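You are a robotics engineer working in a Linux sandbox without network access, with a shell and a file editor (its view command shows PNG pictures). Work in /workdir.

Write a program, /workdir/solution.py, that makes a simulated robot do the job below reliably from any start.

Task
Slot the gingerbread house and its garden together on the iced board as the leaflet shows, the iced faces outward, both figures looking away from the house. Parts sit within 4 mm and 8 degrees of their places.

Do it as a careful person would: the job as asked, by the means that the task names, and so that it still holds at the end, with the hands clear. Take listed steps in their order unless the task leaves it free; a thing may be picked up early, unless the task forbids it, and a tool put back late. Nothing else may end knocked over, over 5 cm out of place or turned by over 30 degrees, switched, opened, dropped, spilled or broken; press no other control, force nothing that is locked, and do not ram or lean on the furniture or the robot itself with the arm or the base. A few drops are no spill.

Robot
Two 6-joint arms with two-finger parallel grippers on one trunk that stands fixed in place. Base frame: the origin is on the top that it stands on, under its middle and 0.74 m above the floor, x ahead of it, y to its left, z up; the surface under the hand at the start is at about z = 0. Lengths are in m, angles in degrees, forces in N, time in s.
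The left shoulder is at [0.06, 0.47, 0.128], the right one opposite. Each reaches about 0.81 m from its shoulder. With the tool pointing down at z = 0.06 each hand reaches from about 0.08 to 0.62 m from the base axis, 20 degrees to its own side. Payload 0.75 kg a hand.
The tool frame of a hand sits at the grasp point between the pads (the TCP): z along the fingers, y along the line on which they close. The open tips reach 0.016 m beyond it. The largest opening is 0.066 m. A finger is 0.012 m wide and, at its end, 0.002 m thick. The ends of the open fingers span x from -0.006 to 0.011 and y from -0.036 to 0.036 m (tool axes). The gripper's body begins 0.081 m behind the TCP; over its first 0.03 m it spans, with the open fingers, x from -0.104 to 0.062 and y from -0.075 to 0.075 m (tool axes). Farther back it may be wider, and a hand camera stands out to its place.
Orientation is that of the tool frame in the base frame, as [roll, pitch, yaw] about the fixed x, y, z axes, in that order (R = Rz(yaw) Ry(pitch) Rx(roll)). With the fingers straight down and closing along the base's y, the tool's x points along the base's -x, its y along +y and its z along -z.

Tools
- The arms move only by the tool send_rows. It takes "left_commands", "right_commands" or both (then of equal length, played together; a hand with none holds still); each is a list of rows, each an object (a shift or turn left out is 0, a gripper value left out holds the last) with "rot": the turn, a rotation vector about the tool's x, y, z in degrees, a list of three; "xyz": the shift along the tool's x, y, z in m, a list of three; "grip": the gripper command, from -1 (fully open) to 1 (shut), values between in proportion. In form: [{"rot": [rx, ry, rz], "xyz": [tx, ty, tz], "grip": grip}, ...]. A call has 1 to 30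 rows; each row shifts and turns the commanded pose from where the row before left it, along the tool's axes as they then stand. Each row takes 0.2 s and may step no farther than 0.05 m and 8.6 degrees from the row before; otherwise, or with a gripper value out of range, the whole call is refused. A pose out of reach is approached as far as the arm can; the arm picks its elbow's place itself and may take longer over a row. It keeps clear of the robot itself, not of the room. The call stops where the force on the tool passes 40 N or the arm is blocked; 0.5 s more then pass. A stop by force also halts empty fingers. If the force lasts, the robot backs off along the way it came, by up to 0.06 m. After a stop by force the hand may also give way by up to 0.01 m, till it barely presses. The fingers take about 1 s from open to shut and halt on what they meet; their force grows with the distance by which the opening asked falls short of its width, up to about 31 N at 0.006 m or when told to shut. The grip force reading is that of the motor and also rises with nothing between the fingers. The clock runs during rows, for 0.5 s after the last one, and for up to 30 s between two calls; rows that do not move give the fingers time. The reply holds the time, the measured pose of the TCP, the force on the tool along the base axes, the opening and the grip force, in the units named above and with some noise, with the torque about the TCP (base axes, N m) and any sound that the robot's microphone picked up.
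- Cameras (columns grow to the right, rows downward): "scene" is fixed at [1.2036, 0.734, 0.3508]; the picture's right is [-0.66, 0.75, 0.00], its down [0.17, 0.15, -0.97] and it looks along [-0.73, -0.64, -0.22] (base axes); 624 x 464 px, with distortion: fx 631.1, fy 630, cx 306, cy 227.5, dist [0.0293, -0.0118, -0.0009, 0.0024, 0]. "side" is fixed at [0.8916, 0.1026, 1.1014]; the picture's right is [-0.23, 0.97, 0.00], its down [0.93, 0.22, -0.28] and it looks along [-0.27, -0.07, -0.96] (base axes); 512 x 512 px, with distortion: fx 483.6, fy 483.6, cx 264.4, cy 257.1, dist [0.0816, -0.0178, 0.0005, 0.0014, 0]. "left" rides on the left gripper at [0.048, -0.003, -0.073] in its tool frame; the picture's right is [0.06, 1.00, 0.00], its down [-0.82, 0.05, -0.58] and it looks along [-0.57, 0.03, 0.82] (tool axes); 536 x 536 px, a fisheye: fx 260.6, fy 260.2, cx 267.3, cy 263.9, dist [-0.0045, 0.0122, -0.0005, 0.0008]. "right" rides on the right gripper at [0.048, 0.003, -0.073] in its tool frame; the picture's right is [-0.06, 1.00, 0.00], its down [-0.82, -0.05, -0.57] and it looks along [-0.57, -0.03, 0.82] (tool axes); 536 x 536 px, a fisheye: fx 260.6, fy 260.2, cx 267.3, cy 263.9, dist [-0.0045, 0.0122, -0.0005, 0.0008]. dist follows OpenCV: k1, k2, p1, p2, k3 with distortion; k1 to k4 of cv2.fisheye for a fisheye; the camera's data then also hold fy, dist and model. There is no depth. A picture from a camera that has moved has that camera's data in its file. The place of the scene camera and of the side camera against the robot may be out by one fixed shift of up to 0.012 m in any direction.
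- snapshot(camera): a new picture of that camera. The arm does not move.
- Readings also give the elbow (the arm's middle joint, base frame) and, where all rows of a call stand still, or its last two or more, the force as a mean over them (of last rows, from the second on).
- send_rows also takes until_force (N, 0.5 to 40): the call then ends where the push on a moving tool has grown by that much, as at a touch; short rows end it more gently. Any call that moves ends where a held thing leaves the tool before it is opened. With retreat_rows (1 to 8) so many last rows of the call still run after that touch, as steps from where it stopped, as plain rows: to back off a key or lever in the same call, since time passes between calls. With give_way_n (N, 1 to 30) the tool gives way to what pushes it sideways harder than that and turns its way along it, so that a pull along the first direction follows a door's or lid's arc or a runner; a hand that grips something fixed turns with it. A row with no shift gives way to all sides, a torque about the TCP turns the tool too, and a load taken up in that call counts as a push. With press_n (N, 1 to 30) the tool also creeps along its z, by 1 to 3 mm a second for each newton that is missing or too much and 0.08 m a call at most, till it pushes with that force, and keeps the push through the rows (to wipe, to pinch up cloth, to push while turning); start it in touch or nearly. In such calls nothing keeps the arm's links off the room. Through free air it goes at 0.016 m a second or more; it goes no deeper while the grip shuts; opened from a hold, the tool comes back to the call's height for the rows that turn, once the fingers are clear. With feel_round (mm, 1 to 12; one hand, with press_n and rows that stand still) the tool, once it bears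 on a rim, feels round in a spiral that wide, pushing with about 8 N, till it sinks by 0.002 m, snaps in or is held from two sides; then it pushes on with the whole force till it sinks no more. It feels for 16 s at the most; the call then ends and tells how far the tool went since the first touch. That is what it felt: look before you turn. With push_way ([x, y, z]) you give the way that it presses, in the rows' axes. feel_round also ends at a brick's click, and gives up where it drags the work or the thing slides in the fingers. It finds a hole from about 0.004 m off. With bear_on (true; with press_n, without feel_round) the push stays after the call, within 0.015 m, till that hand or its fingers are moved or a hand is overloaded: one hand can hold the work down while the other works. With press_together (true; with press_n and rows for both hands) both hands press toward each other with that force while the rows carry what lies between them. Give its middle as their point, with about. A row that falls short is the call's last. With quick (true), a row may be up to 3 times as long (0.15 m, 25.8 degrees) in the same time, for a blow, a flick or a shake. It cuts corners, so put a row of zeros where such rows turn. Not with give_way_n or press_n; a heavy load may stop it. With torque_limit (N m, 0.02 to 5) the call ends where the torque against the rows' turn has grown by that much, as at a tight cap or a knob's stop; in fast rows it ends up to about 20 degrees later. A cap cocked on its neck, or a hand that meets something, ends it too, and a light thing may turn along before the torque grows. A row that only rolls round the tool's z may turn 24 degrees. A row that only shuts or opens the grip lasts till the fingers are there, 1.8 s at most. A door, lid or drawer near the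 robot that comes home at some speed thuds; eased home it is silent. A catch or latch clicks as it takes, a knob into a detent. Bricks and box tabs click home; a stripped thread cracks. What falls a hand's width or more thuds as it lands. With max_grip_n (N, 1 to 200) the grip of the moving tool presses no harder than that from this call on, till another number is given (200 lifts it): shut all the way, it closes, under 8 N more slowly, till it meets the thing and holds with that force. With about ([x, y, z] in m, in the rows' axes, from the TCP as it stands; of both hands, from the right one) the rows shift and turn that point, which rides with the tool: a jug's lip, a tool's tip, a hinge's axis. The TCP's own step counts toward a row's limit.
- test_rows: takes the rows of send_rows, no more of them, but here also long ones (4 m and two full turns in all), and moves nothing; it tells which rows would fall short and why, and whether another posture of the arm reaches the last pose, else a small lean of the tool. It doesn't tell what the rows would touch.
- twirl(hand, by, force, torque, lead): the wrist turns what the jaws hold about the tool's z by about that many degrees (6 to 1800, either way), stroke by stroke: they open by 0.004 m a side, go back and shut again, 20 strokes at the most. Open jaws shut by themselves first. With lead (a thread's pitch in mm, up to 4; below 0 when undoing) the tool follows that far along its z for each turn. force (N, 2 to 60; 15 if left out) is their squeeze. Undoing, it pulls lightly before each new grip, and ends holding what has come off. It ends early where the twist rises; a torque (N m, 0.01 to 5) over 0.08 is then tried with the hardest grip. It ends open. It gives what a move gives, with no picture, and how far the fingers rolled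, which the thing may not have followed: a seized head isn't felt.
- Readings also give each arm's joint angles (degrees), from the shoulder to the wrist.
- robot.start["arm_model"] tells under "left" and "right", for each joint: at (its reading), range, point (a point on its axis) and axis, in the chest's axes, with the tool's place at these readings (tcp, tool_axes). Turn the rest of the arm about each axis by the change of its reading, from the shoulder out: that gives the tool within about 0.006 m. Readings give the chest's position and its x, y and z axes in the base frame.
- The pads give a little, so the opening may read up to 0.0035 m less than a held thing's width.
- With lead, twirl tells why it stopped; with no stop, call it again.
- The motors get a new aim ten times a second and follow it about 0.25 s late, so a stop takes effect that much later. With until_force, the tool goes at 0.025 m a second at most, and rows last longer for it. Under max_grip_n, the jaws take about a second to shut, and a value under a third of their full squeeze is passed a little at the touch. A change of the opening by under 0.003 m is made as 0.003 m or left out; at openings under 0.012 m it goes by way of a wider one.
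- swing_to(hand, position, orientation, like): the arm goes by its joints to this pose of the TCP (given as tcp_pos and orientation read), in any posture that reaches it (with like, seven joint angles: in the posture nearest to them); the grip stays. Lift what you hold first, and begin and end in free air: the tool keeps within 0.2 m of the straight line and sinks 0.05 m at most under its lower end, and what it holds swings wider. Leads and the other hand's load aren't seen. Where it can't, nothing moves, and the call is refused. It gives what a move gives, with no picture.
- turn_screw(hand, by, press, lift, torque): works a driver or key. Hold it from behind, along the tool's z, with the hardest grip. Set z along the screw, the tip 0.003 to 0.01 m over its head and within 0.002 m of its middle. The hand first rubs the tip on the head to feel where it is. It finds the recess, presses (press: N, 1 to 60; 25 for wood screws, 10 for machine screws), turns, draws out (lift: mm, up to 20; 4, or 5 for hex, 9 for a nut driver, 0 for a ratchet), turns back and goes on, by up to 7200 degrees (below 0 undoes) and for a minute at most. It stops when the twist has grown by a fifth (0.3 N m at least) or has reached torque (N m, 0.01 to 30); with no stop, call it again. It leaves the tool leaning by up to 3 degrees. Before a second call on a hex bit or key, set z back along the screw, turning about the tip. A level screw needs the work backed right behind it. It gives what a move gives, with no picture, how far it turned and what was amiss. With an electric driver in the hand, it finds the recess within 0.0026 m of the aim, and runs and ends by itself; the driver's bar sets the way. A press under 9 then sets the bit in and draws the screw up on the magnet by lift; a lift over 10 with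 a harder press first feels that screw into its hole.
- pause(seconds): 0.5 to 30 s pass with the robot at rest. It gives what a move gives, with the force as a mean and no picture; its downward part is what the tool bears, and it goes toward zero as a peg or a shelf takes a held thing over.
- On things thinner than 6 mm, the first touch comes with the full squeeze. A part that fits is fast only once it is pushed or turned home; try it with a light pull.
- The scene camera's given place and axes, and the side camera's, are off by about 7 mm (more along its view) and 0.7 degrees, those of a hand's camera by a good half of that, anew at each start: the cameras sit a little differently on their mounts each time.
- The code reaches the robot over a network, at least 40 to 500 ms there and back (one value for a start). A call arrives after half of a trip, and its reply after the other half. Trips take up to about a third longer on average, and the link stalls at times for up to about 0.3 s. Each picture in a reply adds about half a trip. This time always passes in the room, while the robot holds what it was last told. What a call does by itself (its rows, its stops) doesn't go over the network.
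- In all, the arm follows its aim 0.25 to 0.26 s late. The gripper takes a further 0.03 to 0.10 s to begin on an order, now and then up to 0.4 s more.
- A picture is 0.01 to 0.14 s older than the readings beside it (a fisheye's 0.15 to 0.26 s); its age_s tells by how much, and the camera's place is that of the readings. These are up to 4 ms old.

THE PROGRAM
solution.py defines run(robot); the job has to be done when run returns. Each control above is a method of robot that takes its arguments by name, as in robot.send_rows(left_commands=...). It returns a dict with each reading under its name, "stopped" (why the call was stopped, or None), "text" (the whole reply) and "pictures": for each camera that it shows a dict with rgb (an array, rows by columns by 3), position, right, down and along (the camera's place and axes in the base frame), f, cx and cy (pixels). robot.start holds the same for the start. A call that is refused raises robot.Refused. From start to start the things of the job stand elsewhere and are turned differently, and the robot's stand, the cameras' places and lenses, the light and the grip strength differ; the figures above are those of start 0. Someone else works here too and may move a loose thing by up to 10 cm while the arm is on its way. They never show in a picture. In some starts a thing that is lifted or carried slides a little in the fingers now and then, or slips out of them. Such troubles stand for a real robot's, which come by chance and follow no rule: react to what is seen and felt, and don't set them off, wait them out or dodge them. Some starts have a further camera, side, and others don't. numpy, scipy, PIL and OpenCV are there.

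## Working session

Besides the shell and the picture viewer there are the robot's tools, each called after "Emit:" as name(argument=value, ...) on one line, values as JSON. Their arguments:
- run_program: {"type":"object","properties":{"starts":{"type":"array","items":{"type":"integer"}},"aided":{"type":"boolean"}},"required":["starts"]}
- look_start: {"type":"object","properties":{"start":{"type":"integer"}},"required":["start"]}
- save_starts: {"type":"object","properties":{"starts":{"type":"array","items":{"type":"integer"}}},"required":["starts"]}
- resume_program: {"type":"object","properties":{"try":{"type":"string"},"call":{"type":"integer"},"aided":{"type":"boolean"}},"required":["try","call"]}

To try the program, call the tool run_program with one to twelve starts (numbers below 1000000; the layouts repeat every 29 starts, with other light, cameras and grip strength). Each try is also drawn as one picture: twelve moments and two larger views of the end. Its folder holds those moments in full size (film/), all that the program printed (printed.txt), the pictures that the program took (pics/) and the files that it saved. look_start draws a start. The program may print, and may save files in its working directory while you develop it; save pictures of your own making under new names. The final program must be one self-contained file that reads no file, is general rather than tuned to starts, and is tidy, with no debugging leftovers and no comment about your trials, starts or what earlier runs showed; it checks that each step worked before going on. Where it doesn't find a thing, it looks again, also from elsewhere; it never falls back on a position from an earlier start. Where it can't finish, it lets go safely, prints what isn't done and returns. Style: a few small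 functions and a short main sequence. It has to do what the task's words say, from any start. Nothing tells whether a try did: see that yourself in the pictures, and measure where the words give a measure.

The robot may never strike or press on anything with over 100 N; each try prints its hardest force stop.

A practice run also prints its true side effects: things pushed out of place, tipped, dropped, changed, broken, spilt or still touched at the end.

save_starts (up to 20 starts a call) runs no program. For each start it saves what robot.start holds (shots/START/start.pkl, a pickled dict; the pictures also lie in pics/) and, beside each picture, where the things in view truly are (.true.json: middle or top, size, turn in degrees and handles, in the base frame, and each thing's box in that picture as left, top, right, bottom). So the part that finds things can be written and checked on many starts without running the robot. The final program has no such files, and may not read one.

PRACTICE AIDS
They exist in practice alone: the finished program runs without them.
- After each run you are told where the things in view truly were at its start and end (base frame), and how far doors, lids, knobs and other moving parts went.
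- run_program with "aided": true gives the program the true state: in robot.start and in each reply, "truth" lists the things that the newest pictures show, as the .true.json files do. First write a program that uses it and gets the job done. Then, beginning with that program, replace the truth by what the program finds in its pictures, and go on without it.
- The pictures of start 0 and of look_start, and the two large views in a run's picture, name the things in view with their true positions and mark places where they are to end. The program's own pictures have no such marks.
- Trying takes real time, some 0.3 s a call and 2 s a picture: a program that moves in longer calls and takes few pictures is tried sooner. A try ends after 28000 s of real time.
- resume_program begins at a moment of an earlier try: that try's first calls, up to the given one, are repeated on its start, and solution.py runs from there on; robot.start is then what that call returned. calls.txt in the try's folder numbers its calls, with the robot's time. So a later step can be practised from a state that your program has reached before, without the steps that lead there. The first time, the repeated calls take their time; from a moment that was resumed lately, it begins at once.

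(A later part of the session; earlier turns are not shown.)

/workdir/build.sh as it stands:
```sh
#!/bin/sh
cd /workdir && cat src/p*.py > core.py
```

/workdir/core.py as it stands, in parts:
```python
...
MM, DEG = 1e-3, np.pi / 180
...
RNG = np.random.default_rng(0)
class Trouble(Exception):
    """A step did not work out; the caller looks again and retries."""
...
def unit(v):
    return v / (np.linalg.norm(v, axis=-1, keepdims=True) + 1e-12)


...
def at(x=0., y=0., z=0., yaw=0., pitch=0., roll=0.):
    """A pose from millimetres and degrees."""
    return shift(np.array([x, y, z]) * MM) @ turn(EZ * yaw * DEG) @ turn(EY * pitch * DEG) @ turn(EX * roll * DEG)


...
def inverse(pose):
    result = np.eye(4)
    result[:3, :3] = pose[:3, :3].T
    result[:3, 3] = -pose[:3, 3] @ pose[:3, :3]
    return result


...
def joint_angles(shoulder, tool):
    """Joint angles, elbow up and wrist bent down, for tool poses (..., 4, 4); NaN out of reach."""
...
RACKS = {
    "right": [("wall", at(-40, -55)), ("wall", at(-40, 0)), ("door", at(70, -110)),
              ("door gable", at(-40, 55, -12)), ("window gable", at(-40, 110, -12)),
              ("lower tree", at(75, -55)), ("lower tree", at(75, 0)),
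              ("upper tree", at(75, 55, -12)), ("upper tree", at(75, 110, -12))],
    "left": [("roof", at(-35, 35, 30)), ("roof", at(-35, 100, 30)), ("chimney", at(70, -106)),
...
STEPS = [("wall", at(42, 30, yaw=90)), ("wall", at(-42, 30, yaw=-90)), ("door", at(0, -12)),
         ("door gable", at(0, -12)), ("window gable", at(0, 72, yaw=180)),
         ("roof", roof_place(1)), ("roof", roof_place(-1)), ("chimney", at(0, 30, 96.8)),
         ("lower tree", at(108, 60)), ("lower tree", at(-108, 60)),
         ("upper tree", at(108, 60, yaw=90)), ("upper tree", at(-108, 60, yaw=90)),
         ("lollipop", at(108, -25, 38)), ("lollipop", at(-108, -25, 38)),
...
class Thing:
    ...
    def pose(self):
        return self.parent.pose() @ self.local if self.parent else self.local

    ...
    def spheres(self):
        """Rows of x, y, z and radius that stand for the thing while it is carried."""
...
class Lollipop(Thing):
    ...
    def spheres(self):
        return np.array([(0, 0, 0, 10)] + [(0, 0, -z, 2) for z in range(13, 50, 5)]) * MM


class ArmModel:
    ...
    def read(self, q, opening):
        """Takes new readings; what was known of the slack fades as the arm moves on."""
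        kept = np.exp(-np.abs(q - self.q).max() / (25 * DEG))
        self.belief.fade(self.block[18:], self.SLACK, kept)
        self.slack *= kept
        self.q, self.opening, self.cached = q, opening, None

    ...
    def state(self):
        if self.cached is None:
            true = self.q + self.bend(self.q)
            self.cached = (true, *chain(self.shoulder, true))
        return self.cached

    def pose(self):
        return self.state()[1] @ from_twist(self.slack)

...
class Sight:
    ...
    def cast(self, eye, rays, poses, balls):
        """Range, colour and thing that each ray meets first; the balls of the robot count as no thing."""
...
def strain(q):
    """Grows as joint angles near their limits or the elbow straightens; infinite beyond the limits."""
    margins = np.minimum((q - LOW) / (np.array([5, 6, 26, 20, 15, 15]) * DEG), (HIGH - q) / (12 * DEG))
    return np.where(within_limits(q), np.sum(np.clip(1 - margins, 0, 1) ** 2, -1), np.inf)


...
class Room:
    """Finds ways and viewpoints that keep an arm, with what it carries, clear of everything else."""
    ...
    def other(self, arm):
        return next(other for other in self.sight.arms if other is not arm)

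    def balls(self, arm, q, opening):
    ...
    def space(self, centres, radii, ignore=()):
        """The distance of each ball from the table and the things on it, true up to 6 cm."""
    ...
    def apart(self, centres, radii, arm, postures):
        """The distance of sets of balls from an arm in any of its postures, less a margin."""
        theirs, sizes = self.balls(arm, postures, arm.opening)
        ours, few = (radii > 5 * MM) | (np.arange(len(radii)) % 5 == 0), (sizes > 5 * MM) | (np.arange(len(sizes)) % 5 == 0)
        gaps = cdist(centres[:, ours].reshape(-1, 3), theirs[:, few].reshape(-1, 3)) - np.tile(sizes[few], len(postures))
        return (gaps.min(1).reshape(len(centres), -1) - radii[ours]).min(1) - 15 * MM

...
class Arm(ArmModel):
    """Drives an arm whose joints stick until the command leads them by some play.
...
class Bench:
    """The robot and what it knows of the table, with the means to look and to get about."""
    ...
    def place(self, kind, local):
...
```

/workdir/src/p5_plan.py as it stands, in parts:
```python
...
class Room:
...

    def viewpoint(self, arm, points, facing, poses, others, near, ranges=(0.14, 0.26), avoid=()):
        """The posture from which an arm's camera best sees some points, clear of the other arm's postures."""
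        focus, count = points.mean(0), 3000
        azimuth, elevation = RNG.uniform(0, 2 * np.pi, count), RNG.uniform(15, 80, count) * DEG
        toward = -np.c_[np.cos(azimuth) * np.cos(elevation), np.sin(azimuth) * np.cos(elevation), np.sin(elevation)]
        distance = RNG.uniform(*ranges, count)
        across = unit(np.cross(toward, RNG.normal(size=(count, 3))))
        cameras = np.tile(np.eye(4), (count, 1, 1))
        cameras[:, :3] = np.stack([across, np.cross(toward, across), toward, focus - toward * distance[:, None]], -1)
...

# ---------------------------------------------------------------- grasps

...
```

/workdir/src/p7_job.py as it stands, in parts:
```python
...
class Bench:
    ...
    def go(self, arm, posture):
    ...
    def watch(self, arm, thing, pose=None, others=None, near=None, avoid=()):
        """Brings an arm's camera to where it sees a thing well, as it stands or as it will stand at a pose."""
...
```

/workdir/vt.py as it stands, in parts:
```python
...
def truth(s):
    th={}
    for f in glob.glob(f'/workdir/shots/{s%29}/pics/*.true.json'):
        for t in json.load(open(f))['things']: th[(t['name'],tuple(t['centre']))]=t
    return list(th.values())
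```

```bash
cd /workdir; cat src/p7*.py; echo ------; cat dbg.py; echo ------; cat solution.py; echo -----; cat t6.py; echo ----; cat vt.py
```

```text
# ---------------------------------------------------------------- the work

FOUND, SEATED = sigmas(8, 8, 0.4, 0.05, 0.05, 3), sigmas(0.4, 0.4, 0.15, 0.4, 0.15, 0.8)
FLAT_DOUBT, FREE_DOUBT = sigmas(1, 1, 0, 0, 0, 0.4), sigmas(1, 1, 1, 1.5, 1.5, 1.5)
ALL_ROUND = np.arange(0, 360, 6) * DEG
LOLLIPOP_POSTURES = [at(z=10, pitch=81), at(z=10, pitch=108), at(z=10, pitch=128), at(z=29, pitch=81), at(z=58)]

# Poses of the left hand from which it surveys its half of the table; the right hand mirrors them.
SURVEY = [(420, 330, 270, 0, 0, 0), (450, 250, 270, -80, 0, 0), (450, 130, 240, -70, 20, -70), (500, 200, 250, -135, 10, -80),
          (550, 330, 220, -160, 10, 0), (420, 480, 220, -50, 25, -60), (450, 280, 220, 40, 20, 30)]


def survey_pose(side, x, y, z, looking, tilt, toward):
    axis = apply(at(yaw=side * toward, pitch=-tilt), -EZ)
    return aimed(np.array([x, side * y, z]) * MM, axis, np.cross(at(yaw=side * looking)[:3, 0], axis))


class Bench:
    """The robot and what it knows of the table, with the means to look and to get about."""

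    def __init__(self, robot):
        self.belief, self.things = Belief(), []
        self.left, self.right = self.arms = [Arm(robot, self.belief, name) for name in ("left", "right")]
        self.sight = Sight(self.belief, self.arms, self.things)
        self.room = Room(self.sight)
        self.board, self.leaflet = self.add("board"), self.add("leaflet")
        self.racks = {arm: self.add("rack") for arm in self.arms}
        for arm, rack in self.racks.items():
            self.things += [Thing(self.belief, kind, rack, local, SEATED * (3 if kind == "chimney" else 1))
                            for kind, local in RACKS[arm.name]]
        self.lollipops = [self.add("lollipop") for _ in range(2)]

    def add(self, kind):
        self.things.append((Lollipop if kind == "lollipop" else Thing)(self.belief, kind, None, NOWHERE, FOUND))
        return self.things[-1]

    def go(self, arm, posture):
        try:
            route = self.room.route(arm, arm.state()[0], posture)
        except Trouble:
            other = self.room.other(arm)
            other.travel(self.room.route(other, other.state()[0], other.rest))
            route = self.room.route(arm, arm.state()[0], posture)
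        arm.travel(route)

    def head(self, thing):
        return thing.parent if isinstance(thing.parent, Thing) else thing

    def look(self, arm):
        """Takes a picture and matches all that should be in it; gives the picture and the things that were seen."""
        picture, seen = arm.snapshot(), set()
        heads = [thing for thing in self.things if self.head(thing) is thing and thing.local is not NOWHERE]
        for head in sorted(heads, key=lambda thing: thing.parent is not None):
            members = self.sight.family(head)
            if head.parent is None:
                self.belief.loosen(head.block, FLAT_DOUBT * 0.1 if head.kind != "lollipop" else FREE_DOUBT * 0.3)
            if self.sight.match(picture, members) or self.retry(picture, members):
                seen |= {thing for thing in members if thing is head or thing.support > 0.4 and thing.edges_seen > 10}
        return picture, seen

    def retry(self, picture, members):
        """Matches again with more doubt, where much of a thing should have been in view."""
        head, before = members[0], self.belief.covariance.copy()
        if sum(thing.edges_seen for thing in members) < 40 or head is self.leaflet:
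            return False
        self.belief.loosen(head.block, FLAT_DOUBT * 7 if head.kind in ("board", "rack") else FREE_DOUBT * 4)
        if self.sight.match(picture, members, 0.65):
            return True
        self.belief.covariance = before
        return False

    def locate(self, pictures, thing):
        if thing is self.board:
            search = [at(z=18)], ((0.33, 0.68), (-0.25, 0.25)), ALL_ROUND, FOUND, 4 * MM
        elif thing is self.leaflet:
            search = [at()], ((0.15, 0.45), (-0.25, 0.25)), ALL_ROUND[10:21], sigmas(8, 8, 1, 0.5, 0.1, 3), 8 * MM, 5
        elif thing.kind == "rack":
            side = 1 if thing is self.racks[self.left] else -1
            search = [at(z=20)], ((0.33, 0.68), sorted((side * 0.12, side * 0.58))), ALL_ROUND[8:23], FOUND, 4 * MM
        else:
            search = LOLLIPOP_POSTURES, ((0.2, 0.76), (-0.1, 0.7)), ALL_ROUND, sigmas(2, 2, 2, 5, 7, 0.1), 2.5 * MM
        return self.sight.locate(pictures, thing, *search)

    def survey(self):
        """Finds all things; the varied views also calibrate the arms."""
        pictures = []
        for arm in self.arms:
            above = shift(np.maximum((0.33, 0, 0.27) - arm.pose()[:3, 3], 0) * (1, 0, 1)) @ arm.pose()
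            arm.glide(above, pace=0.03)
            arm.travel([arm.q, arm.rest])
        for arm in self.arms:
            for number, view in enumerate(SURVEY):
                arm.travel([arm.q, arm.posture(survey_pose(arm.side, *view))])
                pictures.append(self.look(arm)[0])
                for thing in (self.racks[arm], self.board)[:1 + (number > 0)]:
                    if thing.local is NOWHERE:
                        self.locate(pictures[-1:], thing)
            arm.travel([arm.q, arm.rest])
        self.locate(pictures, self.leaflet)
        for lollipop in self.lollipops:
            self.locate(pictures[:len(SURVEY)], lollipop)

    def watch(self, arm, thing, pose=None, others=None, near=None, avoid=()):
        """Brings an arm's camera to where it sees a thing well, as it stands or as it will stand at a pose."""
        poses = {each: each.pose() for each in self.things}
        poses[thing] = thing.pose() if pose is None else pose
        rows = thing.spheres() if thing.kind not in ("board", "rack") else np.c_[RNG.uniform(-0.1, 0.1, (60, 2)), np.zeros(60)]
        points = apply(poses[thing], rows[::len(rows) // 60 + 1, :3])
        others = self.room.other(arm).state()[0][None] if others is None else np.array(others)
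        facing = poses[thing][:3, 2 if thing.kind in ("board", "rack") else 1] * (0.3 if thing.kind == "lollipop" else 1)
        self.go(arm, self.room.viewpoint(arm, points, facing, poses, others, arm.q if near is None else near, avoid=avoid))

    def widest(self, arm, tool, width, ignore):
        """The widest opening that leaves the fingers room at a pose."""
        openings = np.minimum(width + np.array([24, 19, 14, 10, 7]) * MM, 0.066)
        q = np.array([arm.posture(tool), arm.posture(tool @ blend(np.eye(4), BACK, 0.5))])
        gaps = [self.room.space(*arm.spheres(q, opening), ignore).min() for opening in openings]
        return openings[np.argmax(np.minimum(np.array(gaps) + 1 * MM, (openings - width) / 2) + 0.05 * openings)]

    def take(self, plan, part):
        arm, before = plan.arm, part.pose()
        tool = before @ plan.roll @ plan.grasp
        arm.set_opening(self.widest(arm, tool, plan.width, (part,)))
        self.watch(arm, part, near=arm.posture(tool @ BACK))
        if part not in self.look(arm)[1]:
            raise Trouble(f"the {part.kind} is not where it was")
        if np.dot(gap(before, part.pose()), (1, 0.03)) > 5 * MM:
            raise Trouble(f"the {part.kind} has moved")
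        tool = part.pose() @ plan.roll @ plan.grasp
        self.go(arm, arm.posture(tool @ BACK))
        arm.settle(tool @ BACK, tolerance=1.5 * MM)
        arm.glide(tool @ blend(np.eye(4), BACK, 0.15))
        arm.settle(tool, tolerance=0.9 * MM)
        arm.set_opening(0)
        if not -3.5 * MM < arm.opening - plan.width < 2 * MM:
            arm.set_opening(plan.width + 14 * MM)
            arm.glide(tool @ BACK)
            raise Trouble(f"the fingers missed the {part.kind}")
        self.attach(arm, part, plan)
        arm.goal = arm.q
        arm.glide(shift(EZ * 0.024) @ arm.pose())

    def attach(self, arm, part, plan):
        """The closed fingers have squared the part up; where it lies between them is less sure."""
        slip = to_twist(inverse(arm.pose()) @ part.pose() @ plan.roll @ plan.grasp) * (1, 0, 1, 0, 1, 0)
        local = from_twist(slip) @ inverse(plan.grasp)
        doubt = sigmas(1.2, 0.25, 1.2, 0.3, 2.5, 0.3) if plan.width < 10 * MM else sigmas(1.2, 0.4, 1.2, 2, 4, 2)
        part.put(arm, local, np.zeros(6))
        spread = adjoint(inverse(local)) * doubt
        self.belief.covariance[np.ix_(part.block, part.block)] = spread @ spread.T

    def bring(self, plan, part, joint, local):
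        """Holds the part over its place, where both cameras see how it lies in the fingers."""
        arm, other = plan.arm, self.room.other(plan.arm)
        place = self.board.pose() @ local
        hover = joint.pose(place, joint.levels[0] + HOVER, plan.tip)
        inward = unit((arm.shoulder - hover[:3, 3]) * (1, 1, 0))
        hover = shift(EZ * 0.014 + inward * 0.005) @ hover
        postures = [arm.posture(pose @ inverse(part.local) @ move)
                    for pose, move in ((hover, np.eye(4)), (place, np.eye(4)), (place, BACK))]
        self.watch(other, part, hover, postures + [arm.state()[0]])
        self.go(arm, postures[0])
        seen = self.look(other)[1], self.look(arm)[1]
        if part not in seen[0] | seen[1] or self.board not in seen[0] | seen[1]:
            raise Trouble(f"the {part.kind} or the board is not to be seen")

    def fit(self, plan, part, joint, local):
        """Lowers the part into its joint, feeling for the opening wherever edges meet, and presses it home."""
        arm, place, tip, side = plan.arm, self.board.pose() @ local, plan.tip, np.sign(plan.tip)
        spot, start = apply(part.local, joint.foot), (0, side * joint.half / MM * 0.6)

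        def hand(*state):
            return joint.pose(place, *state) @ inverse(part.local)

        for level in joint.levels:
            while joint.height(place, part.pose(), tip) > level + 12 * MM:
                arm.advance(hand(joint.height(place, part.pose(), tip) - 8 * MM, tip, start), spot)
            arm.settle(hand(level + 3.5 * MM, tip, start), spot)
            arm.advance(hand(level - 4.5 * MM, tip, start), spot)
            sweeps = [(0, -4 * side), (3, -7 * side), (-3, -7 * side), (0, 7 * side), (0, -9 * side)] if tip else []
            for aside in sweeps or [(0, 0), (4, 0), (-4, 0), (0, 4), (0, -4), (6, 5), (-6, 5), (-6, -5), (6, -5)]:
                if joint.height(place, part.pose(), tip) < level - 2.5 * MM:
                    break
                arm.glide(hand(level - 5.5 * MM, tip, aside), pace=2 * MM)
            if joint.height(place, part.pose(), tip) > level - 2.5 * MM:
                raise Trouble(f"the {part.kind} did not find its opening")
        arm.glide(hand(level - 7 * MM), pace=2 * MM)
        for _ in range(8):
            height = joint.height(place, part.pose())
            if height < 5 * MM:
                break
            arm.advance(hand(height - 7 * MM), spot)
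        arm.glide(hand(-4 * MM), pace=3 * MM)

    def let_go(self, plan, part, parent, doubt):
        arm = plan.arm
        arm.relax()
        part.put(parent, inverse(parent.pose()) @ part.pose() if parent else part.pose(), doubt)
        arm.set_opening(self.widest(arm, arm.pose(), plan.width, (part,)))
        arm.goal = arm.q
        arm.glide(arm.pose() @ BACK)

    def place(self, kind, local):
        joint = JOINTS[kind]
        places = [(self.board.pose() @ local @ at(yaw=yaw), 0.3 * (yaw == 180 and kind != "lollipop")) for yaw in joint.turns]
        plans = [(plan_move(self.room, self.left if part.pose()[1, 3] > 0 else self.right, part, places, joint), part)
                 for part in self.things if part.kind == kind and part.parent is not self.board]
        plan, part = min(plans, key=lambda entry: entry[0].cost)
        if np.isinf(plan.cost):
            raise Trouble(f"no way to bring the {kind} to its place")
        local = inverse(self.board.pose()) @ plan.place
        self.take(plan, part)
        self.bring(plan, part, joint, local)
        self.fit(plan, part, joint, local)
        self.let_go(plan, part, self.board, FREE_DOUBT)
        self.belief.loosen(self.board.block, FLAT_DOUBT)
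        seen = self.look(self.room.other(plan.arm))[1] | self.look(plan.arm)[1]
        return plan, part, local, part in seen
------
"""debug hooks around core (development only)"""
import sys,pickle,time,traceback
sys.path.insert(0,'/workdir')
from core import *
import core,dev,vt
np.set_printoptions(precision=1,suppress=True,linewidth=200)
G={'n':0,'calls':0}
def tw(T): t=to_twist(T);return '[%.1f %.1f %.1f | %.1f %.1f %.1f]'%(*(t[:3]/MM),*(t[3:]/DEG))
def wrap_method(cls,name,before=None,after=None):
    f=getattr(cls,name)
    def g(self,*a,**k):
        if before: before(self,*a,**k)
        r=f(self,*a,**k)
        if after: after(self,r,*a,**k)
        return r
    setattr(cls,name,g)
def after_look(b,r,arm):
    pic,seen=r;G['n']+=1;o=''
    for h in b.things:
        if b.head(h) is h and h.local is not NOWHERE:
            f=b.sight.family(h);n=sum(x.edges_seen for x in f)
            if n>=12: o+=' %s%s:%d/%d'%('' if h in seen else '!',h.kind[:6],100*sum(x.support*x.edges_seen for x in f)/n,n)
    if G.get('looks',1): print('   look %d %s%s'%(G['n'],arm.name[0],o))
    im=vt.draw(b.sight,pic,[t for t in b.things if t.local is not NOWHERE],k=2);cv2.imwrite('look%03d.jpg'%G['n'],im[:,:,::-1],[1,85])
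wrap_method(Bench,'look',after=after_look)
def after_send(a,r,*x,**k):
    G['calls']+=1
    if G.get('trace'): G['trace'](a)
wrap_method(Arm,'send',after=after_send)
def before_fit(b,plan,part,joint,local):
    place=b.board.pose()@local;print('   inhand',tw(part.local@plan.grasp))
    def tr(a):
        rel=inverse(place)@part.pose();p=(apply(rel,joint.foot)-joint.foot)/MM;gl=inverse(place)@chain(a.shoulder,a.goal+a.bend(a.goal))[0]@from_twist(a.slack)@part.local
        print('      at',p,'rot',to_twist(rel)[3:]/DEG,'goal',(apply(gl,joint.foot)-joint.foot)/MM)
    G['trace']=tr
def end_trace(*a,**k): G['trace']=None
wrap_method(Bench,'fit',before=before_fit)
wrap_method(Bench,'let_go',after=end_trace)
def before_take(b,plan,part):
    G['trace']=None;print('TAKE',part.kind,plan.arm.name,'cost %.1f width %.0f lean %.0f tip %d'%(plan.cost,plan.width/MM,np.arccos(-plan.grasp[2,2])/DEG,plan.tip),'grasp at',plan.grasp[:3,3]/MM,'calls',G['calls'])
wrap_method(Bench,'take',before=before_take)
def dump(b,name):
    pickle.dump({'things':[(t.kind,b.things.index(t.parent) if t.parent in b.things else None,t.local) for t in b.things],'errors':[a.errors for a in b.arms]},open(name,'wb'))
------
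import sys; sys.path.insert(0,'/workdir')
from dbg import *
def run(robot):
    b=Bench(robot);G['looks']=0;b.survey();G['looks']=1;dump(b,'world.pkl')
    print([(t.kind,np.round(t.pose()[:3,3]*1e3),round(heading(t.pose())/DEG)) for t in b.things if t.parent is None])
    for kind,local in STEPS[:8]:
        try:
            plan,part,loc,seen=b.place(kind,local);print('   => seen',seen,'%.2f'%part.support,tw(inverse(loc)@part.local))
        except Trouble as e:
            print('TROUBLE',e);traceback.print_exc(file=sys.stdout,limit=-2)
            if any(isinstance(t.parent,Arm) for t in b.things): break
-----
from vt import *
def world(s,bx=450,by=0,byaw=180,pull=0,leafx=None):
    B,A,things,S=setup();Z=np.zeros(6);th=truth(s)
    for a in A.values(): a.read(a.rest,0.066)
    board=Thing(B,'board',None,at(bx,by,18,yaw=byaw),Z);things.append(board);racks={}
    for h,nm,k in (('right','chocolate door','door'),('left','gingerbread man','man')):
        t=[t for t in th if t['name']==nm][0];loc=[p for kk,p in RACKS[h] if kk==k][0]
        racks[h]=Thing(B,'rack',None,at(t['centre'][0]*1e3,t['centre'][1]*1e3,20,yaw=t['yaw'])@inverse(loc),Z);things.append(racks[h])
        things+=[Thing(B,k,racks[h],p,Z) for k,p in RACKS[h]]
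    things.append(Thing(B,'leaflet',None,at(leafx or bx-155,0,0,yaw=90),Z))
    for x in (300,400): things.append(Lollipop(B,'lollipop',None,at(x,560,10,yaw=180,pitch=80.8),Z))
    return B,A,things,S,board,racks
if __name__=='__main__':
  bx,by,byaw=map(float,sys.argv[1:4])
  for s in map(int,sys.argv[4:]):
    B,A,things,S,board,racks=world(s,bx,by,byaw);R=Room(S);o='';t0=time.time()
    for kind,loc in STEPS:
        j=JOINTS[kind];places=[(board.pose()@loc@at(yaw=t),0.) for t in j.turns]
        parts=[t for t in things if t.kind==kind and t.parent is not board]
        part=parts[0];arm=A['left' if part.pose()[1,3]>0 else 'right'];p=plan_move(R,arm,part,places,j)
        o+=' %s:%.1f'%(kind[:2]+kind[-1],p.cost)+('(%.0f)'%(np.arccos(-p.grasp[2,2])/DEG) if p.cost<99 else '')
        part.put(board,loc,np.zeros(6))
    print(s,'%.0fs'%(time.time()-t0),o,flush=True)
----
"""offline vision helpers"""
import pickle,json,glob,time,sys
from core import *
import core,dev
np.set_printoptions(precision=3,suppress=True,linewidth=170)
def setup():
    B=Belief();arms={h:ArmModel(B,h) for h in ('left','right')};things=[];return B,arms,things,Sight(B,list(arms.values()),things)
def feed(a,r):
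    a.read(joint_angles(a.shoulder,dev.rpose(r,a.name)),r[a.name+'_width'])
def draw(S,pic,members,im=None,k=2):
    if im is None: im=cv2.resize(np.uint8(np.clip(pic.rgb*255,0,255)),None,fx=k,fy=k,interpolation=cv2.INTER_CUBIC)
    o,p,n,i,u=S.outline(pic,members,np.eye(4),600)
    if len(p)==0: return im
    px=pic.project(p);off,sc=pic.find_edges(px,n,i,u,3);good=((np.abs(off)<1.2)&(sc>0.15)).any(1)
    for (x,y),g in zip(px,good): cv2.circle(im,(int((x+.5)*k*16-8),int((y+.5)*k*16-8)),14,(0,255,255) if g else (255,0,255),-1,cv2.LINE_AA,4)
    return im
def truth(s):
    th={}
    for f in glob.glob(f'/workdir/shots/{s%29}/pics/*.true.json'):
        for t in json.load(open(f))['things']: th[(t['name'],tuple(t['centre']))]=t
    return list(th.values())
```

```bash
cd /workdir; ls runs | tail -8; cat runs/013*/printed.txt | tail -20; cat > fake.py <<'EOF'
"""kinematic stand-in for the robot: tests planning logic only"""
import sys,pickle,time,traceback
from vt import *
class FakeRobot:
    def __init__(s,n): s.start=pickle.load(open(f'/workdir/shots/{n%29}/start.pkl','rb'))
def patch(log=None):
    def send(a,commands,grip=None,**o):
        w=a.opening
        if grip is not None:
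            w=(1-grip)*0.033
            if w<1e-6: w=getattr(a,'expect',0.005)
        a.command=commands[-1];a.read(a.goal.copy(),w);CNT['calls']+=1;CNT['rows']+=len(commands)
    Arm.send=send
    def look(b,arm):
        CNT['looks']+=1;return None,set(b.things)
    Bench.look=look
    t=Bench.take
    def take(b,plan,part):
        plan.arm.expect=plan.width-0.001;return t(b,plan,part)
    Bench.take=take
CNT={'calls':0,'rows':0,'looks':0}
def bench(s,pose=None):
    b=Bench(FakeRobot(s));th=truth(s)
    for a in b.arms:
        a.errors[:]=0;a.read(a.rest,0.066);a.command=a.goal=a.rest
    t=[t for t in th if 'board' in t['name']][0]
    b.board.local=at(t['centre'][0]*1e3,t['centre'][1]*1e3,18,yaw=t['yaw']) if pose is None else at(pose[0],pose[1],18,yaw=pose[2])
    for a,nm,k in ((b.right,'chocolate door','door'),(b.left,'gingerbread man','man')):
        u=[t for t in th if t['name']==nm][0];loc=[p for kk,p in RACKS[a.name] if kk==k][0]
        b.racks[a].local=at(u['centre'][0]*1e3,u['centre'][1]*1e3,20,yaw=u['yaw'])@inverse(loc)
    b.leaflet.local=at(285,0,0,yaw=90)
    for l,x in zip(b.lollipops,(300,400)): l.local=at(x,560,10,yaw=180,pitch=80.8)
    return b
if __name__=='__main__':
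    patch();b=bench(int(sys.argv[1]))
    for kind,local in STEPS[:8]:
        t0=time.time()
        try:
            plan,part,loc,seen=b.place(kind,local);part.local=loc;print(kind,'%.1f'%plan.cost,'%.1fs'%(time.time()-t0),CNT)
        except Trouble as e: traceback.print_exc(limit=-3);break
EOF
python fake.py 3
```

```text
012_start18
012_start2
012_start22
012_start3
012_start4
012_start5
012_start7
013_start3
[('board', array([471.,   3.,  18.]), 166), ('leaflet', array([270., -19.,   2.]), 90), ('rack', array([454., 358.,  20.]), 83), ('rack', array([ 436., -293.,   20.]), 90), ('lollipop', array([614., 463.,   9.]), 114), ('lollipop', array([293., 277.,   9.]), 108)]
TAKE wall right cost 0.1 width 6 lean 15 tip 11 grasp at [-2.  0. 53.] calls 20
   look 15 r board:100/60 rack:92/430
TROUBLE no viewpoint for the left arm
Traceback (most recent call last):
  File "/workdir/core.py", line 1317, in watch
    self.go(arm, self.room.viewpoint(arm, points, facing, poses, others, arm.q if near is None else near, avoid=avoid))
                 ~~~~~~~~~~~~~~~~~~~^^^^^^^^^^^^^^^^^^^^^^^^^^^^^^^^^^^^^^^^^^^^^^^^^^^^^^^^^^^^^^^^^^^^^^^^^^^^^^^^^^
  File "/workdir/core.py", line 967, in viewpoint
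    raise Trouble(f"no viewpoint for the {arm.name} arm")
core.Trouble: no viewpoint for the left armTraceback (most recent call last):
  File "/workdir/core.py", line 1367, in bring
    self.watch(other, part, hover, postures + [arm.state()[0]])
    ~~~~~~~~~~^^^^^^^^^^^^^^^^^^^^^^^^^^^^^^^^^^^^^^^^^^^^^^^^^
  File "/workdir/core.py", line 1317, in watch
    self.go(arm, self.room.viewpoint(arm, points, facing, poses, others, arm.q if near is None else near, avoid=avoid))
                 ~~~~~~~~~~~~~~~~~~~^^^^^^^^^^^^^^^^^^^^^^^^^^^^^^^^^^^^^^^^^^^^^^^^^^^^^^^^^^^^^^^^^^^^^^^^^^^^^^^^^^
  File "/workdir/core.py", line 967, in viewpoint
    raise Trouble(f"no viewpoint for the {arm.name} arm")
core.Trouble: no viewpoint for the left arm
```

```bash
cd /workdir; cat > t10.py <<'EOF'
from fake import *
patch();b=bench(3)
f=Room.viewpoint
def vp(self,arm,points,facing,poses,others,near,ranges=(0.14,0.30),avoid=()):
        focus, count = points.mean(0), 3000
        azimuth, elevation = RNG.uniform(0, 2 * np.pi, count), RNG.uniform(15, 80, count) * DEG
        toward = -np.c_[np.cos(azimuth) * np.cos(elevation), np.sin(azimuth) * np.cos(elevation), np.sin(elevation)]
        distance = RNG.uniform(*ranges, count)
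        across = unit(np.cross(toward, RNG.normal(size=(count, 3))))
        cameras = np.tile(np.eye(4), (count, 1, 1))
        cameras[:, :3] = np.stack([across, np.cross(toward, across), toward, focus - toward * distance[:, None]], -1)
        q = joint_angles(arm.shoulder, cameras @ at(roll=-20) @ inverse(arm.mount))
        k=np.flatnonzero(np.isfinite(strain(q)));other=self.other(arm)
        centres, radii = self.balls(arm, q[k], arm.opening)
        sp=self.space(centres, radii).min(1);ap=self.apart(centres, radii, other, others)
        print(arm.name,focus,len(k),(sp>.025).sum(),(ap>.025).sum(),((sp>.025)&(ap>.025)).sum())
        for i in k[(sp>.025)&(ap>.025)][np.argsort(distance[k[(sp>.025)&(ap>.025)]])[:8]]: print('  ',distance[i],azimuth[i]/DEG,elevation[i]/DEG,strain(q[i]),q[i]/DEG)
        return f(self,arm,points,facing,poses,others,near)
Room.viewpoint=vp
try: b.place(*STEPS[0])
except Trouble as e: print(e)
EOF
python t10.py
```

```text
right [ 0.491 -0.333  0.043] 1636 1066 1636 1066
   0.15013976337548857 290.7294525814107 75.29709790854734 0.0 [ 18.376  26.465  74.378   0.386  84.777 -74.608]
   0.152524799366888 188.66794833666788 43.887516011319065 0.0 [ 20.004  -0.618 119.873  -8.766  30.247  19.21 ]
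   0.153844983894693 76.66466910152627 76.33353581831426 0.0 [ 19.81   13.976  93.224  -4.701  66.93  149.728]
   0.15466218612258484 286.0367036179594 79.92304520415729 0.0 [ 21.443  22.398  80.109  -4.9    79.515 -81.357]
   0.1547800788006835 315.0278791917917 73.63441192335682 0.15566288151663646 [  14.031   14.856   91.807    7.121   68.628 -155.918]
   0.15559719525865262 186.33710614964934 52.04043190798997 0.0 [ 15.832   2.098 113.242   3.283  40.036  25.746]
   0.15591586915590794 349.20781977232235 78.15181525911191 0.0 [ 23.052  36.5    58.608  -7.691 100.107 -73.706]
   0.1559182743207666 73.42075718189447 60.62198677988081 0.0 [ 25.821  24.833  77.348 -14.191  84.731 147.913]
left [ 0.415 -0.018  0.071] 913 585 157 58
   0.1868675412311533 80.97058789718318 27.256002703944045 0.0 [-24.754  41.812  79.551 -78.812  77.658 -17.818]
   0.2001353421157045 114.73409718683291 18.773549640409254 0.0 [-38.911  10.732 115.211 -88.114  29.443  77.533]
   0.20063122734753724 50.88639418699807 32.08206485354985 0.7048844756797541 [-24.352  62.604  35.681 -71.058  99.147 -82.944]
   0.20100177656569293 68.87608157420398 19.44245749267327 0.0 [-27.614  39.229  65.233 -57.085  79.498  91.102]
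   0.20448275078956837 88.23275168313742 26.066414516897005 0.008995386807650059 [ -33.046   16.297  120.172 -111.897   44.857 -100.557]
   0.20450988338493375 119.77228318985553 18.236921169090685 0.5114529247689061 [-44.365   7.045 119.336 -96.102  18.273  90.248]
   0.20768131771352288 121.60549007591739 16.818017280209393 0.5188146543309171 [ -35.484   15.654  126.158 -124.406   46.582   58.319]
   0.2104476899529556 56.61718499676959 32.58100911408006 0.0 [-23.117  45.466  66.069 -71.256  85.193 -91.631]
no viewpoint for the left arm
```

```bash
cd /workdir; python - <<'EOF'
import re
p='src/p5_plan.py';s=open(p).read()
a=s.index("    def viewpoint(");b=s.index("# ---------------------------------------------------------------- grasps")
s=s[:a]+'''    def viewpoint(self, arm, points, facing, poses, others, near, avoid=()):
        """The posture from which an arm's camera best sees some points, clear of the other arm's postures."""
        focus, count, other = points.mean(0), 5000, self.other(arm)
        azimuth, elevation = RNG.uniform(0, 2 * np.pi, count), RNG.uniform(15, 80, count) * DEG
        toward = -np.c_[np.cos(azimuth) * np.cos(elevation), np.sin(azimuth) * np.cos(elevation), np.sin(elevation)]
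        distance = RNG.uniform(0.14, 0.3, count)
        across = unit(np.cross(toward, RNG.normal(size=(count, 3))))
        cameras = np.tile(np.eye(4), (count, 1, 1))
        cameras[:, :3] = np.stack([across, np.cross(toward, across), toward, focus - toward * distance[:, None]], -1)
        q = joint_angles(arm.shoulder, cameras @ at(roll=-20) @ inverse(arm.mount))
        merit = (0.25 + np.abs(toward @ facing)) / distance ** 0.7 / (1 + strain(q))
        merit /= 1 + 0.4 * np.nan_to_num(np.abs(q - near)).max(1)
        for earlier in avoid:
            merit *= np.clip(np.linalg.norm(cameras[:, :3, 3] - earlier, axis=1) / 0.12, 0.1, 1)
        order, best = np.argsort(-merit)[:np.count_nonzero(merit)], (0, None)
        for k in np.array_split(order, len(order) // 80 + 1) if len(order) else ():
            if merit[k[0]] < best[0]:
                break
            centres, radii = self.balls(arm, q[k], arm.opening)
            free = (self.apart(centres, radii, other, others) > 15 * MM) & (self.space(centres, radii).min(1) > 22 * MM)
            for i in k[free]:
                if merit[i] > best[0]:
                    eye = cameras[i, :3, 3]
                    balls = [arm.spheres(q[i], arm.opening), other.spheres(others[0], other.opening)]
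                    ranges = self.sight.cast(eye, unit(points - eye), poses, balls)[0]
                    shown = np.mean(ranges > np.linalg.norm(points - eye, axis=1) - 8 * MM)
                    best = max(best, (merit[i] * shown ** 2, q[i]), key=lambda entry: entry[0])
        if best[1] is None:
            raise Trouble(f"no viewpoint for the {arm.name} arm")
        return best[1]


'''+s[b:]
open(p,'w').write(s)
p='src/p7_job.py';s=open(p).read()
s=s.replace('''        self.watch(other, part, hover, postures + [arm.state()[0]])
        self.go(arm, postures[0])
''','''        self.go(arm, postures[0])
        self.watch(other, part, hover, postures)
''')
open(p,'w').write(s)
EOF
./build.sh; python fake.py 3
```

```text
wall 0.1 3.7s {'calls': 17, 'rows': 134, 'looks': 5}
wall 0.1 1.6s {'calls': 34, 'rows': 254, 'looks': 10}Traceback (most recent call last):
  File "/workdir/fake.py", line 39, in <module>
    plan,part,loc,seen=b.place(kind,local);part.local=loc;print(kind,'%.1f'%plan.cost,'%.1fs'%(time.time()-t0),CNT)
                       ~~~~~~~^^^^^^^^^^^^
  File "/workdir/core.py", line 1417, in place
    raise Trouble(f"no way to bring the {kind} to its place")
core.Trouble: no way to bring the door to its place
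```

Emit:
run_program(starts=[3])

```text
start 3: the program ran to its end; ended at 187 s after 106 calls; force stops 0; side effects: house wall0 is still touched; picture: runs/014_start3/film.png
truly, at the start (base frame, m): iced house board middle [0.473, 0.002, 0.009], turned 165.0 degrees; chocolate door middle [0.546, -0.223, 0.035], turned 90.0 degrees; door gable middle [0.38, -0.333, 0.058], turned 90.0 degrees; window gable middle [0.325, -0.333, 0.058], turned 90.0 degrees; gingerbread man middle [0.559, 0.274, 0.04], turned 82.0 degrees; sugar snowman middle [0.568, 0.343, 0.038], turned 82.0 degrees; gingerbread wall middle [0.435, -0.333, 0.043], turned 90.0 degrees; lower tree half middle [0.436, -0.218, 0.042], turned 90.0 degrees; upper tree half middle [0.381, -0.218, 0.047], turned 90.0 degrees; gingerbread fence middle [0.492, 0.303, 0.031], turned 82.0 degrees; gingerbread wall middle [0.49, -0.333, 0.043], turned 90.0 degrees; lower tree half middle [0.491, -0.218, 0.042], turned 90.0 degrees; upper tree half middle [0.326, -0.218, 0.047], turned 90.0 degrees; gingerbread fence middle [0.505, 0.402, 0.031], turned 82.0 degrees; gingerbread roof middle [0.42, 0.328, 0.05], turned 82.0 degrees; red lollipop middle [0.301, 0.259, 0.007], turned -173.0 degrees
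truly, at the end (base frame, m): iced house board middle [0.472, 0.003, 0.009], turned 165.0 degrees; chocolate door middle [0.546, -0.223, 0.035], turned 90.0 degrees; door gable middle [0.38, -0.333, 0.058], turned 90.0 degrees; window gable middle [0.325, -0.333, 0.058], turned 90.0 degrees; gingerbread man middle [0.559, 0.274, 0.04], turned 82.0 degrees; sugar snowman middle [0.568, 0.343, 0.038], turned 82.0 degrees; gingerbread wall middle [0.498, -0.036, 0.051], turned 75.0 degrees; lower tree half middle [0.436, -0.218, 0.042], turned 90.0 degrees; upper tree half middle [0.381, -0.218, 0.047], turned 90.0 degrees; gingerbread fence middle [0.492, 0.303, 0.031], turned 82.0 degrees; gingerbread wall middle [0.425, -0.015, 0.041], turned -104.0 degrees; lower tree half middle [0.491, -0.218, 0.042], turned 90.0 degrees; upper tree half middle [0.326, -0.218, 0.047], turned 90.0 degrees; gingerbread fence middle [0.505, 0.402, 0.031], turned 82.0 degrees; gingerbread roof middle [0.42, 0.328, 0.05], turned 82.0 degrees; gingerbread roof middle [0.355, 0.337, 0.05], turned 82.0 degrees
 at [ 0.4  2.8 17.1] rot [11.   0.1 -0.3] goal [-0.   1.8 14.1]
      at [-2.4  4.1 17.2] rot [11.4  0.7  0.2] goal [-0.   1.8 14.1]
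      at [-0.   1.1 16.1] rot [10.7  0.2 -0.2] goal [-0.   1.8 14.1]
      at [-0.1  1.   7. ] rot [11.  -0.5 -0.2] goal [0.  1.7 6.1]
      at [-0.2 -0.4  0.5] rot [ 0.4 -0.5  0.3] goal [-0.1  0.2  3.3]
      at [-0.4  0.4 -2.5] rot [-0.  -0.2  0.3] goal [-0.  0. -4.]
      at [-0.4  0.6 -2.5] rot [ 0.1 -0.2  0.3] goal [-0.4  0.4 -2.5]
      at [-0.4  0.6 -2.5] rot [ 0.1 -0.2  0.3] goal [ 39.7 -28.7  62.2]
      at [-0.4  0.6 -2.5] rot [ 0.1 -0.2  0.3] goal [ 48.8 -28.1  96.4]
   look 18 l board:83/243 leafle:73/113 rack:93/99 rack:80/376
   look 19 r board:98/242 leafle:100/40 rack:80/295 lollip:63/30
   => seen True 0.95 [-0.5 0.7 -2.9 | -0.1 0.1 0.3]
TAKE wall right cost 0.1 width 6 lean 23 tip -11 grasp at [-2.  0. 41.] calls 51
   look 20 r !leafle:23/123 rack:92/381
   look 21 l board:95/261 rack:81/53 wall:97/161
   look 22 r board:98/228 leafle:100/26 wall:98/55
   inhand [1.4 0.1 -1.7 | -0.2 0.4 0.1]
      at [ 1.  -1.3 25.7] rot [-11.2  -0.1   0.2] goal [-0.2 -1.7 25.4]
      at [ 1.9 -2.1 20.5] rot [-10.9  -0.2  -0.1] goal [-0.  -1.7 17.7]
      at [-1.6 -1.8 12.4] rot [-10.8   0.3   0. ] goal [-0.1 -1.7 14.1]
      at [-0.7 -2.6 10.1] rot [-10.9   0.2  -0. ] goal [ 0.1 -1.8 12.9]
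      at [-1.6 -1.   9.7] rot [-10.8   0.6  -0. ] goal [-0.  -1.7 14.1]
      at [ 0.2  0.1 11.1] rot [-10.5   0.1  -0.1] goal [-0.1 -1.7 14.1]
      at [ 1.2 -3.5 22.3] rot [-11.7  -0.6   0. ] goal [-0.1 -1.7 14.1]
      at [-0.4 -1.5 20.2] rot [-11.2  -0.4  -0. ] goal [-0.  -1.7 14.1]
      at [ 0.3 -2.2 11.3] rot [-11.2  -0.2   0.1] goal [-0.1 -1.7 14.1]
      at [-1.3 -0.9 10.3] rot [-10.8   0.3  -0.2] goal [-0.  -1.7 14.1]
      at [ 1.4 -2.3 11.7] rot [-11.2  -0.4  -0.2] goal [-0.  -1.7  6.1]
      at [-0.  -1.   9.2] rot [-11.7  -0.4  -0.2] goal [-0.1  4.1  5.1]
      at [-0.  -1.   9.6] rot [-11.8  -0.3  -0.4] goal [3.  7.1 5.1]
      at [-2.6  3.3  9.9] rot [-11.5  -0.4  -0.1] goal [-3.1  7.1  5.1]
      at [ 2.9 -7.1 16.7] rot [-11.5  -1.   -0.1] goal [-0.1 -6.9  5.1]
      at [-1.  -0.2  9.6] rot [-12.   -0.3  -0.1] goal [-0.1  9.1  5.1]
TROUBLE the wall did not find its opening
Traceback (most recent call last):
  File "/workdir/dbg.py", line 13, in g
    r=f(self,*a,**k)
  File "/workdir/core.py", line 1393, in fit
    raise Trouble(f"the {part.kind} did not find its opening")
core.Trouble: the wall did not find its opening
```

```bash
cd /workdir; ls runs/014_start3 | head -30; head -c 600 runs/014_start3/calls.txt; echo; tail -5 runs/014_start3/calls.txt | cut -c1-300; grep -n "" runs/014_start3/printed.txt | head -24
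```

```text
calls.txt
film
film.png
look001.jpg
look002.jpg
look003.jpg
look004.jpg
look005.jpg
look006.jpg
look007.jpg
look008.jpg
look009.jpg
look010.jpg
look011.jpg
look012.jpg
look013.jpg
look014.jpg
look015.jpg
look016.jpg
look017.jpg
look018.jpg
look019.jpg
look020.jpg
look021.jpg
look022.jpg
pics
printed.txt
solution.py
world.pkl
1 1.7 s send_rows
2 4.0 s send_rows
3 5.7 s send_rows
4 8.9 s send_rows
5 10.2 s send_rows
6 10.4 s snapshot
7 14.2 s send_rows
8 14.4 s snapshot
9 16.7 s send_rows
10 17.0 s snapshot
11 20.0 s send_rows
12 20.2 s snapshot
13 22.3 s send_rows
14 22.5 s snapshot
15 26.6 s send_rows
16 26.8 s snapshot
17 30.5 s send_rows
18 30.8 s snapshot
19 33.1 s send_rows
20 34.4 s send_rows
21 34.7 s snapshot
22 38.3 s send_rows
23 38.5 s snapshot
24 40.7 s send_rows
25 40.9 s snapshot
26 43.8 s send_rows
27 44.0 s snapshot
28 46.1 s send_rows
29 46.3 s snapshot
30 50.4 s send_rows
31 50.6 s snapshot
32 54.
102 178.3 s send_rows
103 179.8 s send_rows
104 181.5 s send_rows
105 184.1 s send_rows
106 186.8 s send_rows
1:[('board', array([471.,   2.,  18.]), 166), ('leaflet', array([270., -19.,   2.]), 90), ('rack', array([455., 357.,  20.]), 83), ('rack', array([ 436., -293.,   20.]), 90), ('lollipop', array([615., 462.,   9.]), 114), ('lollipop', array([293., 277.,   9.]), 108)]
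2:TAKE wall right cost 0.1 width 6 lean 15 tip 11 grasp at [-2.  0. 53.] calls 20
3:   look 15 r board:100/17 rack:87/474
4:   look 16 l board:96/178 leafle:100/111 rack:96/88 rack:88/315 wall:96/188
5:   look 17 r board:98/187 leafle:94/52 !rack:93/15 wall:93/60
6:   inhand [1.2 0.2 -0.1 | 0.6 0.4 -0.2]
7:      at [-0.1  1.4 24. ] rot [11.2  0.   0.3] goal [ 0.2  1.8 26. ]
8:      at [-2.7  2.4 18.7] rot [11.   0.3  0. ] goal [ 0.   1.8 16. ]
9:      at [ 1.3  1.1 12.4] rot [10.6 -0.5 -0.1] goal [-0.   1.8 14.1]
10:      at [ 1.9  2.5 12.4] rot [11.  -0.6 -0.1] goal [-0.   1.8 14.1]
11:      at [-0.6  1.7 12.8] rot [10.9 -0.1  0.1] goal [ 0.   1.8 14.1]
12:      at [ 0.9  2.6 12.5] rot [11.2 -0.4 -0.3] goal [-0.   1.8 14.1]
13:      at [ 0.1 -0.7 12.5] rot [10.6 -0.3  0.5] goal [-0.   1.8 14.1]
14:      at [ 0.4  2.8 17.1] rot [11.   0.1 -0.3] goal [-0.   1.8 14.1]
15:      at [-2.4  4.1 17.2] rot [11.4  0.7  0.2] goal [-0.   1.8 14.1]
16:      at [-0.   1.1 16.1] rot [10.7  0.2 -0.2] goal [-0.   1.8 14.1]
17:      at [-0.1  1.   7. ] rot [11.  -0.5 -0.2] goal [0.  1.7 6.1]
18:      at [-0.2 -0.4  0.5] rot [ 0.4 -0.5  0.3] goal [-0.1  0.2  3.3]
19:      at [-0.4  0.4 -2.5] rot [-0.  -0.2  0.3] goal [-0.  0. -4.]
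20:      at [-0.4  0.6 -2.5] rot [ 0.1 -0.2  0.3] goal [-0.4  0.4 -2.5]
21:      at [-0.4  0.6 -2.5] rot [ 0.1 -0.2  0.3] goal [ 39.7 -28.7  62.2]
22:      at [-0.4  0.6 -2.5] rot [ 0.1 -0.2  0.3] goal [ 48.8 -28.1  96.4]
23:   look 18 l board:83/243 leafle:73/113 rack:93/99 rack:80/376
24:   look 19 r board:98/242 leafle:100/40 rack:80/295 lollip:63/30
```

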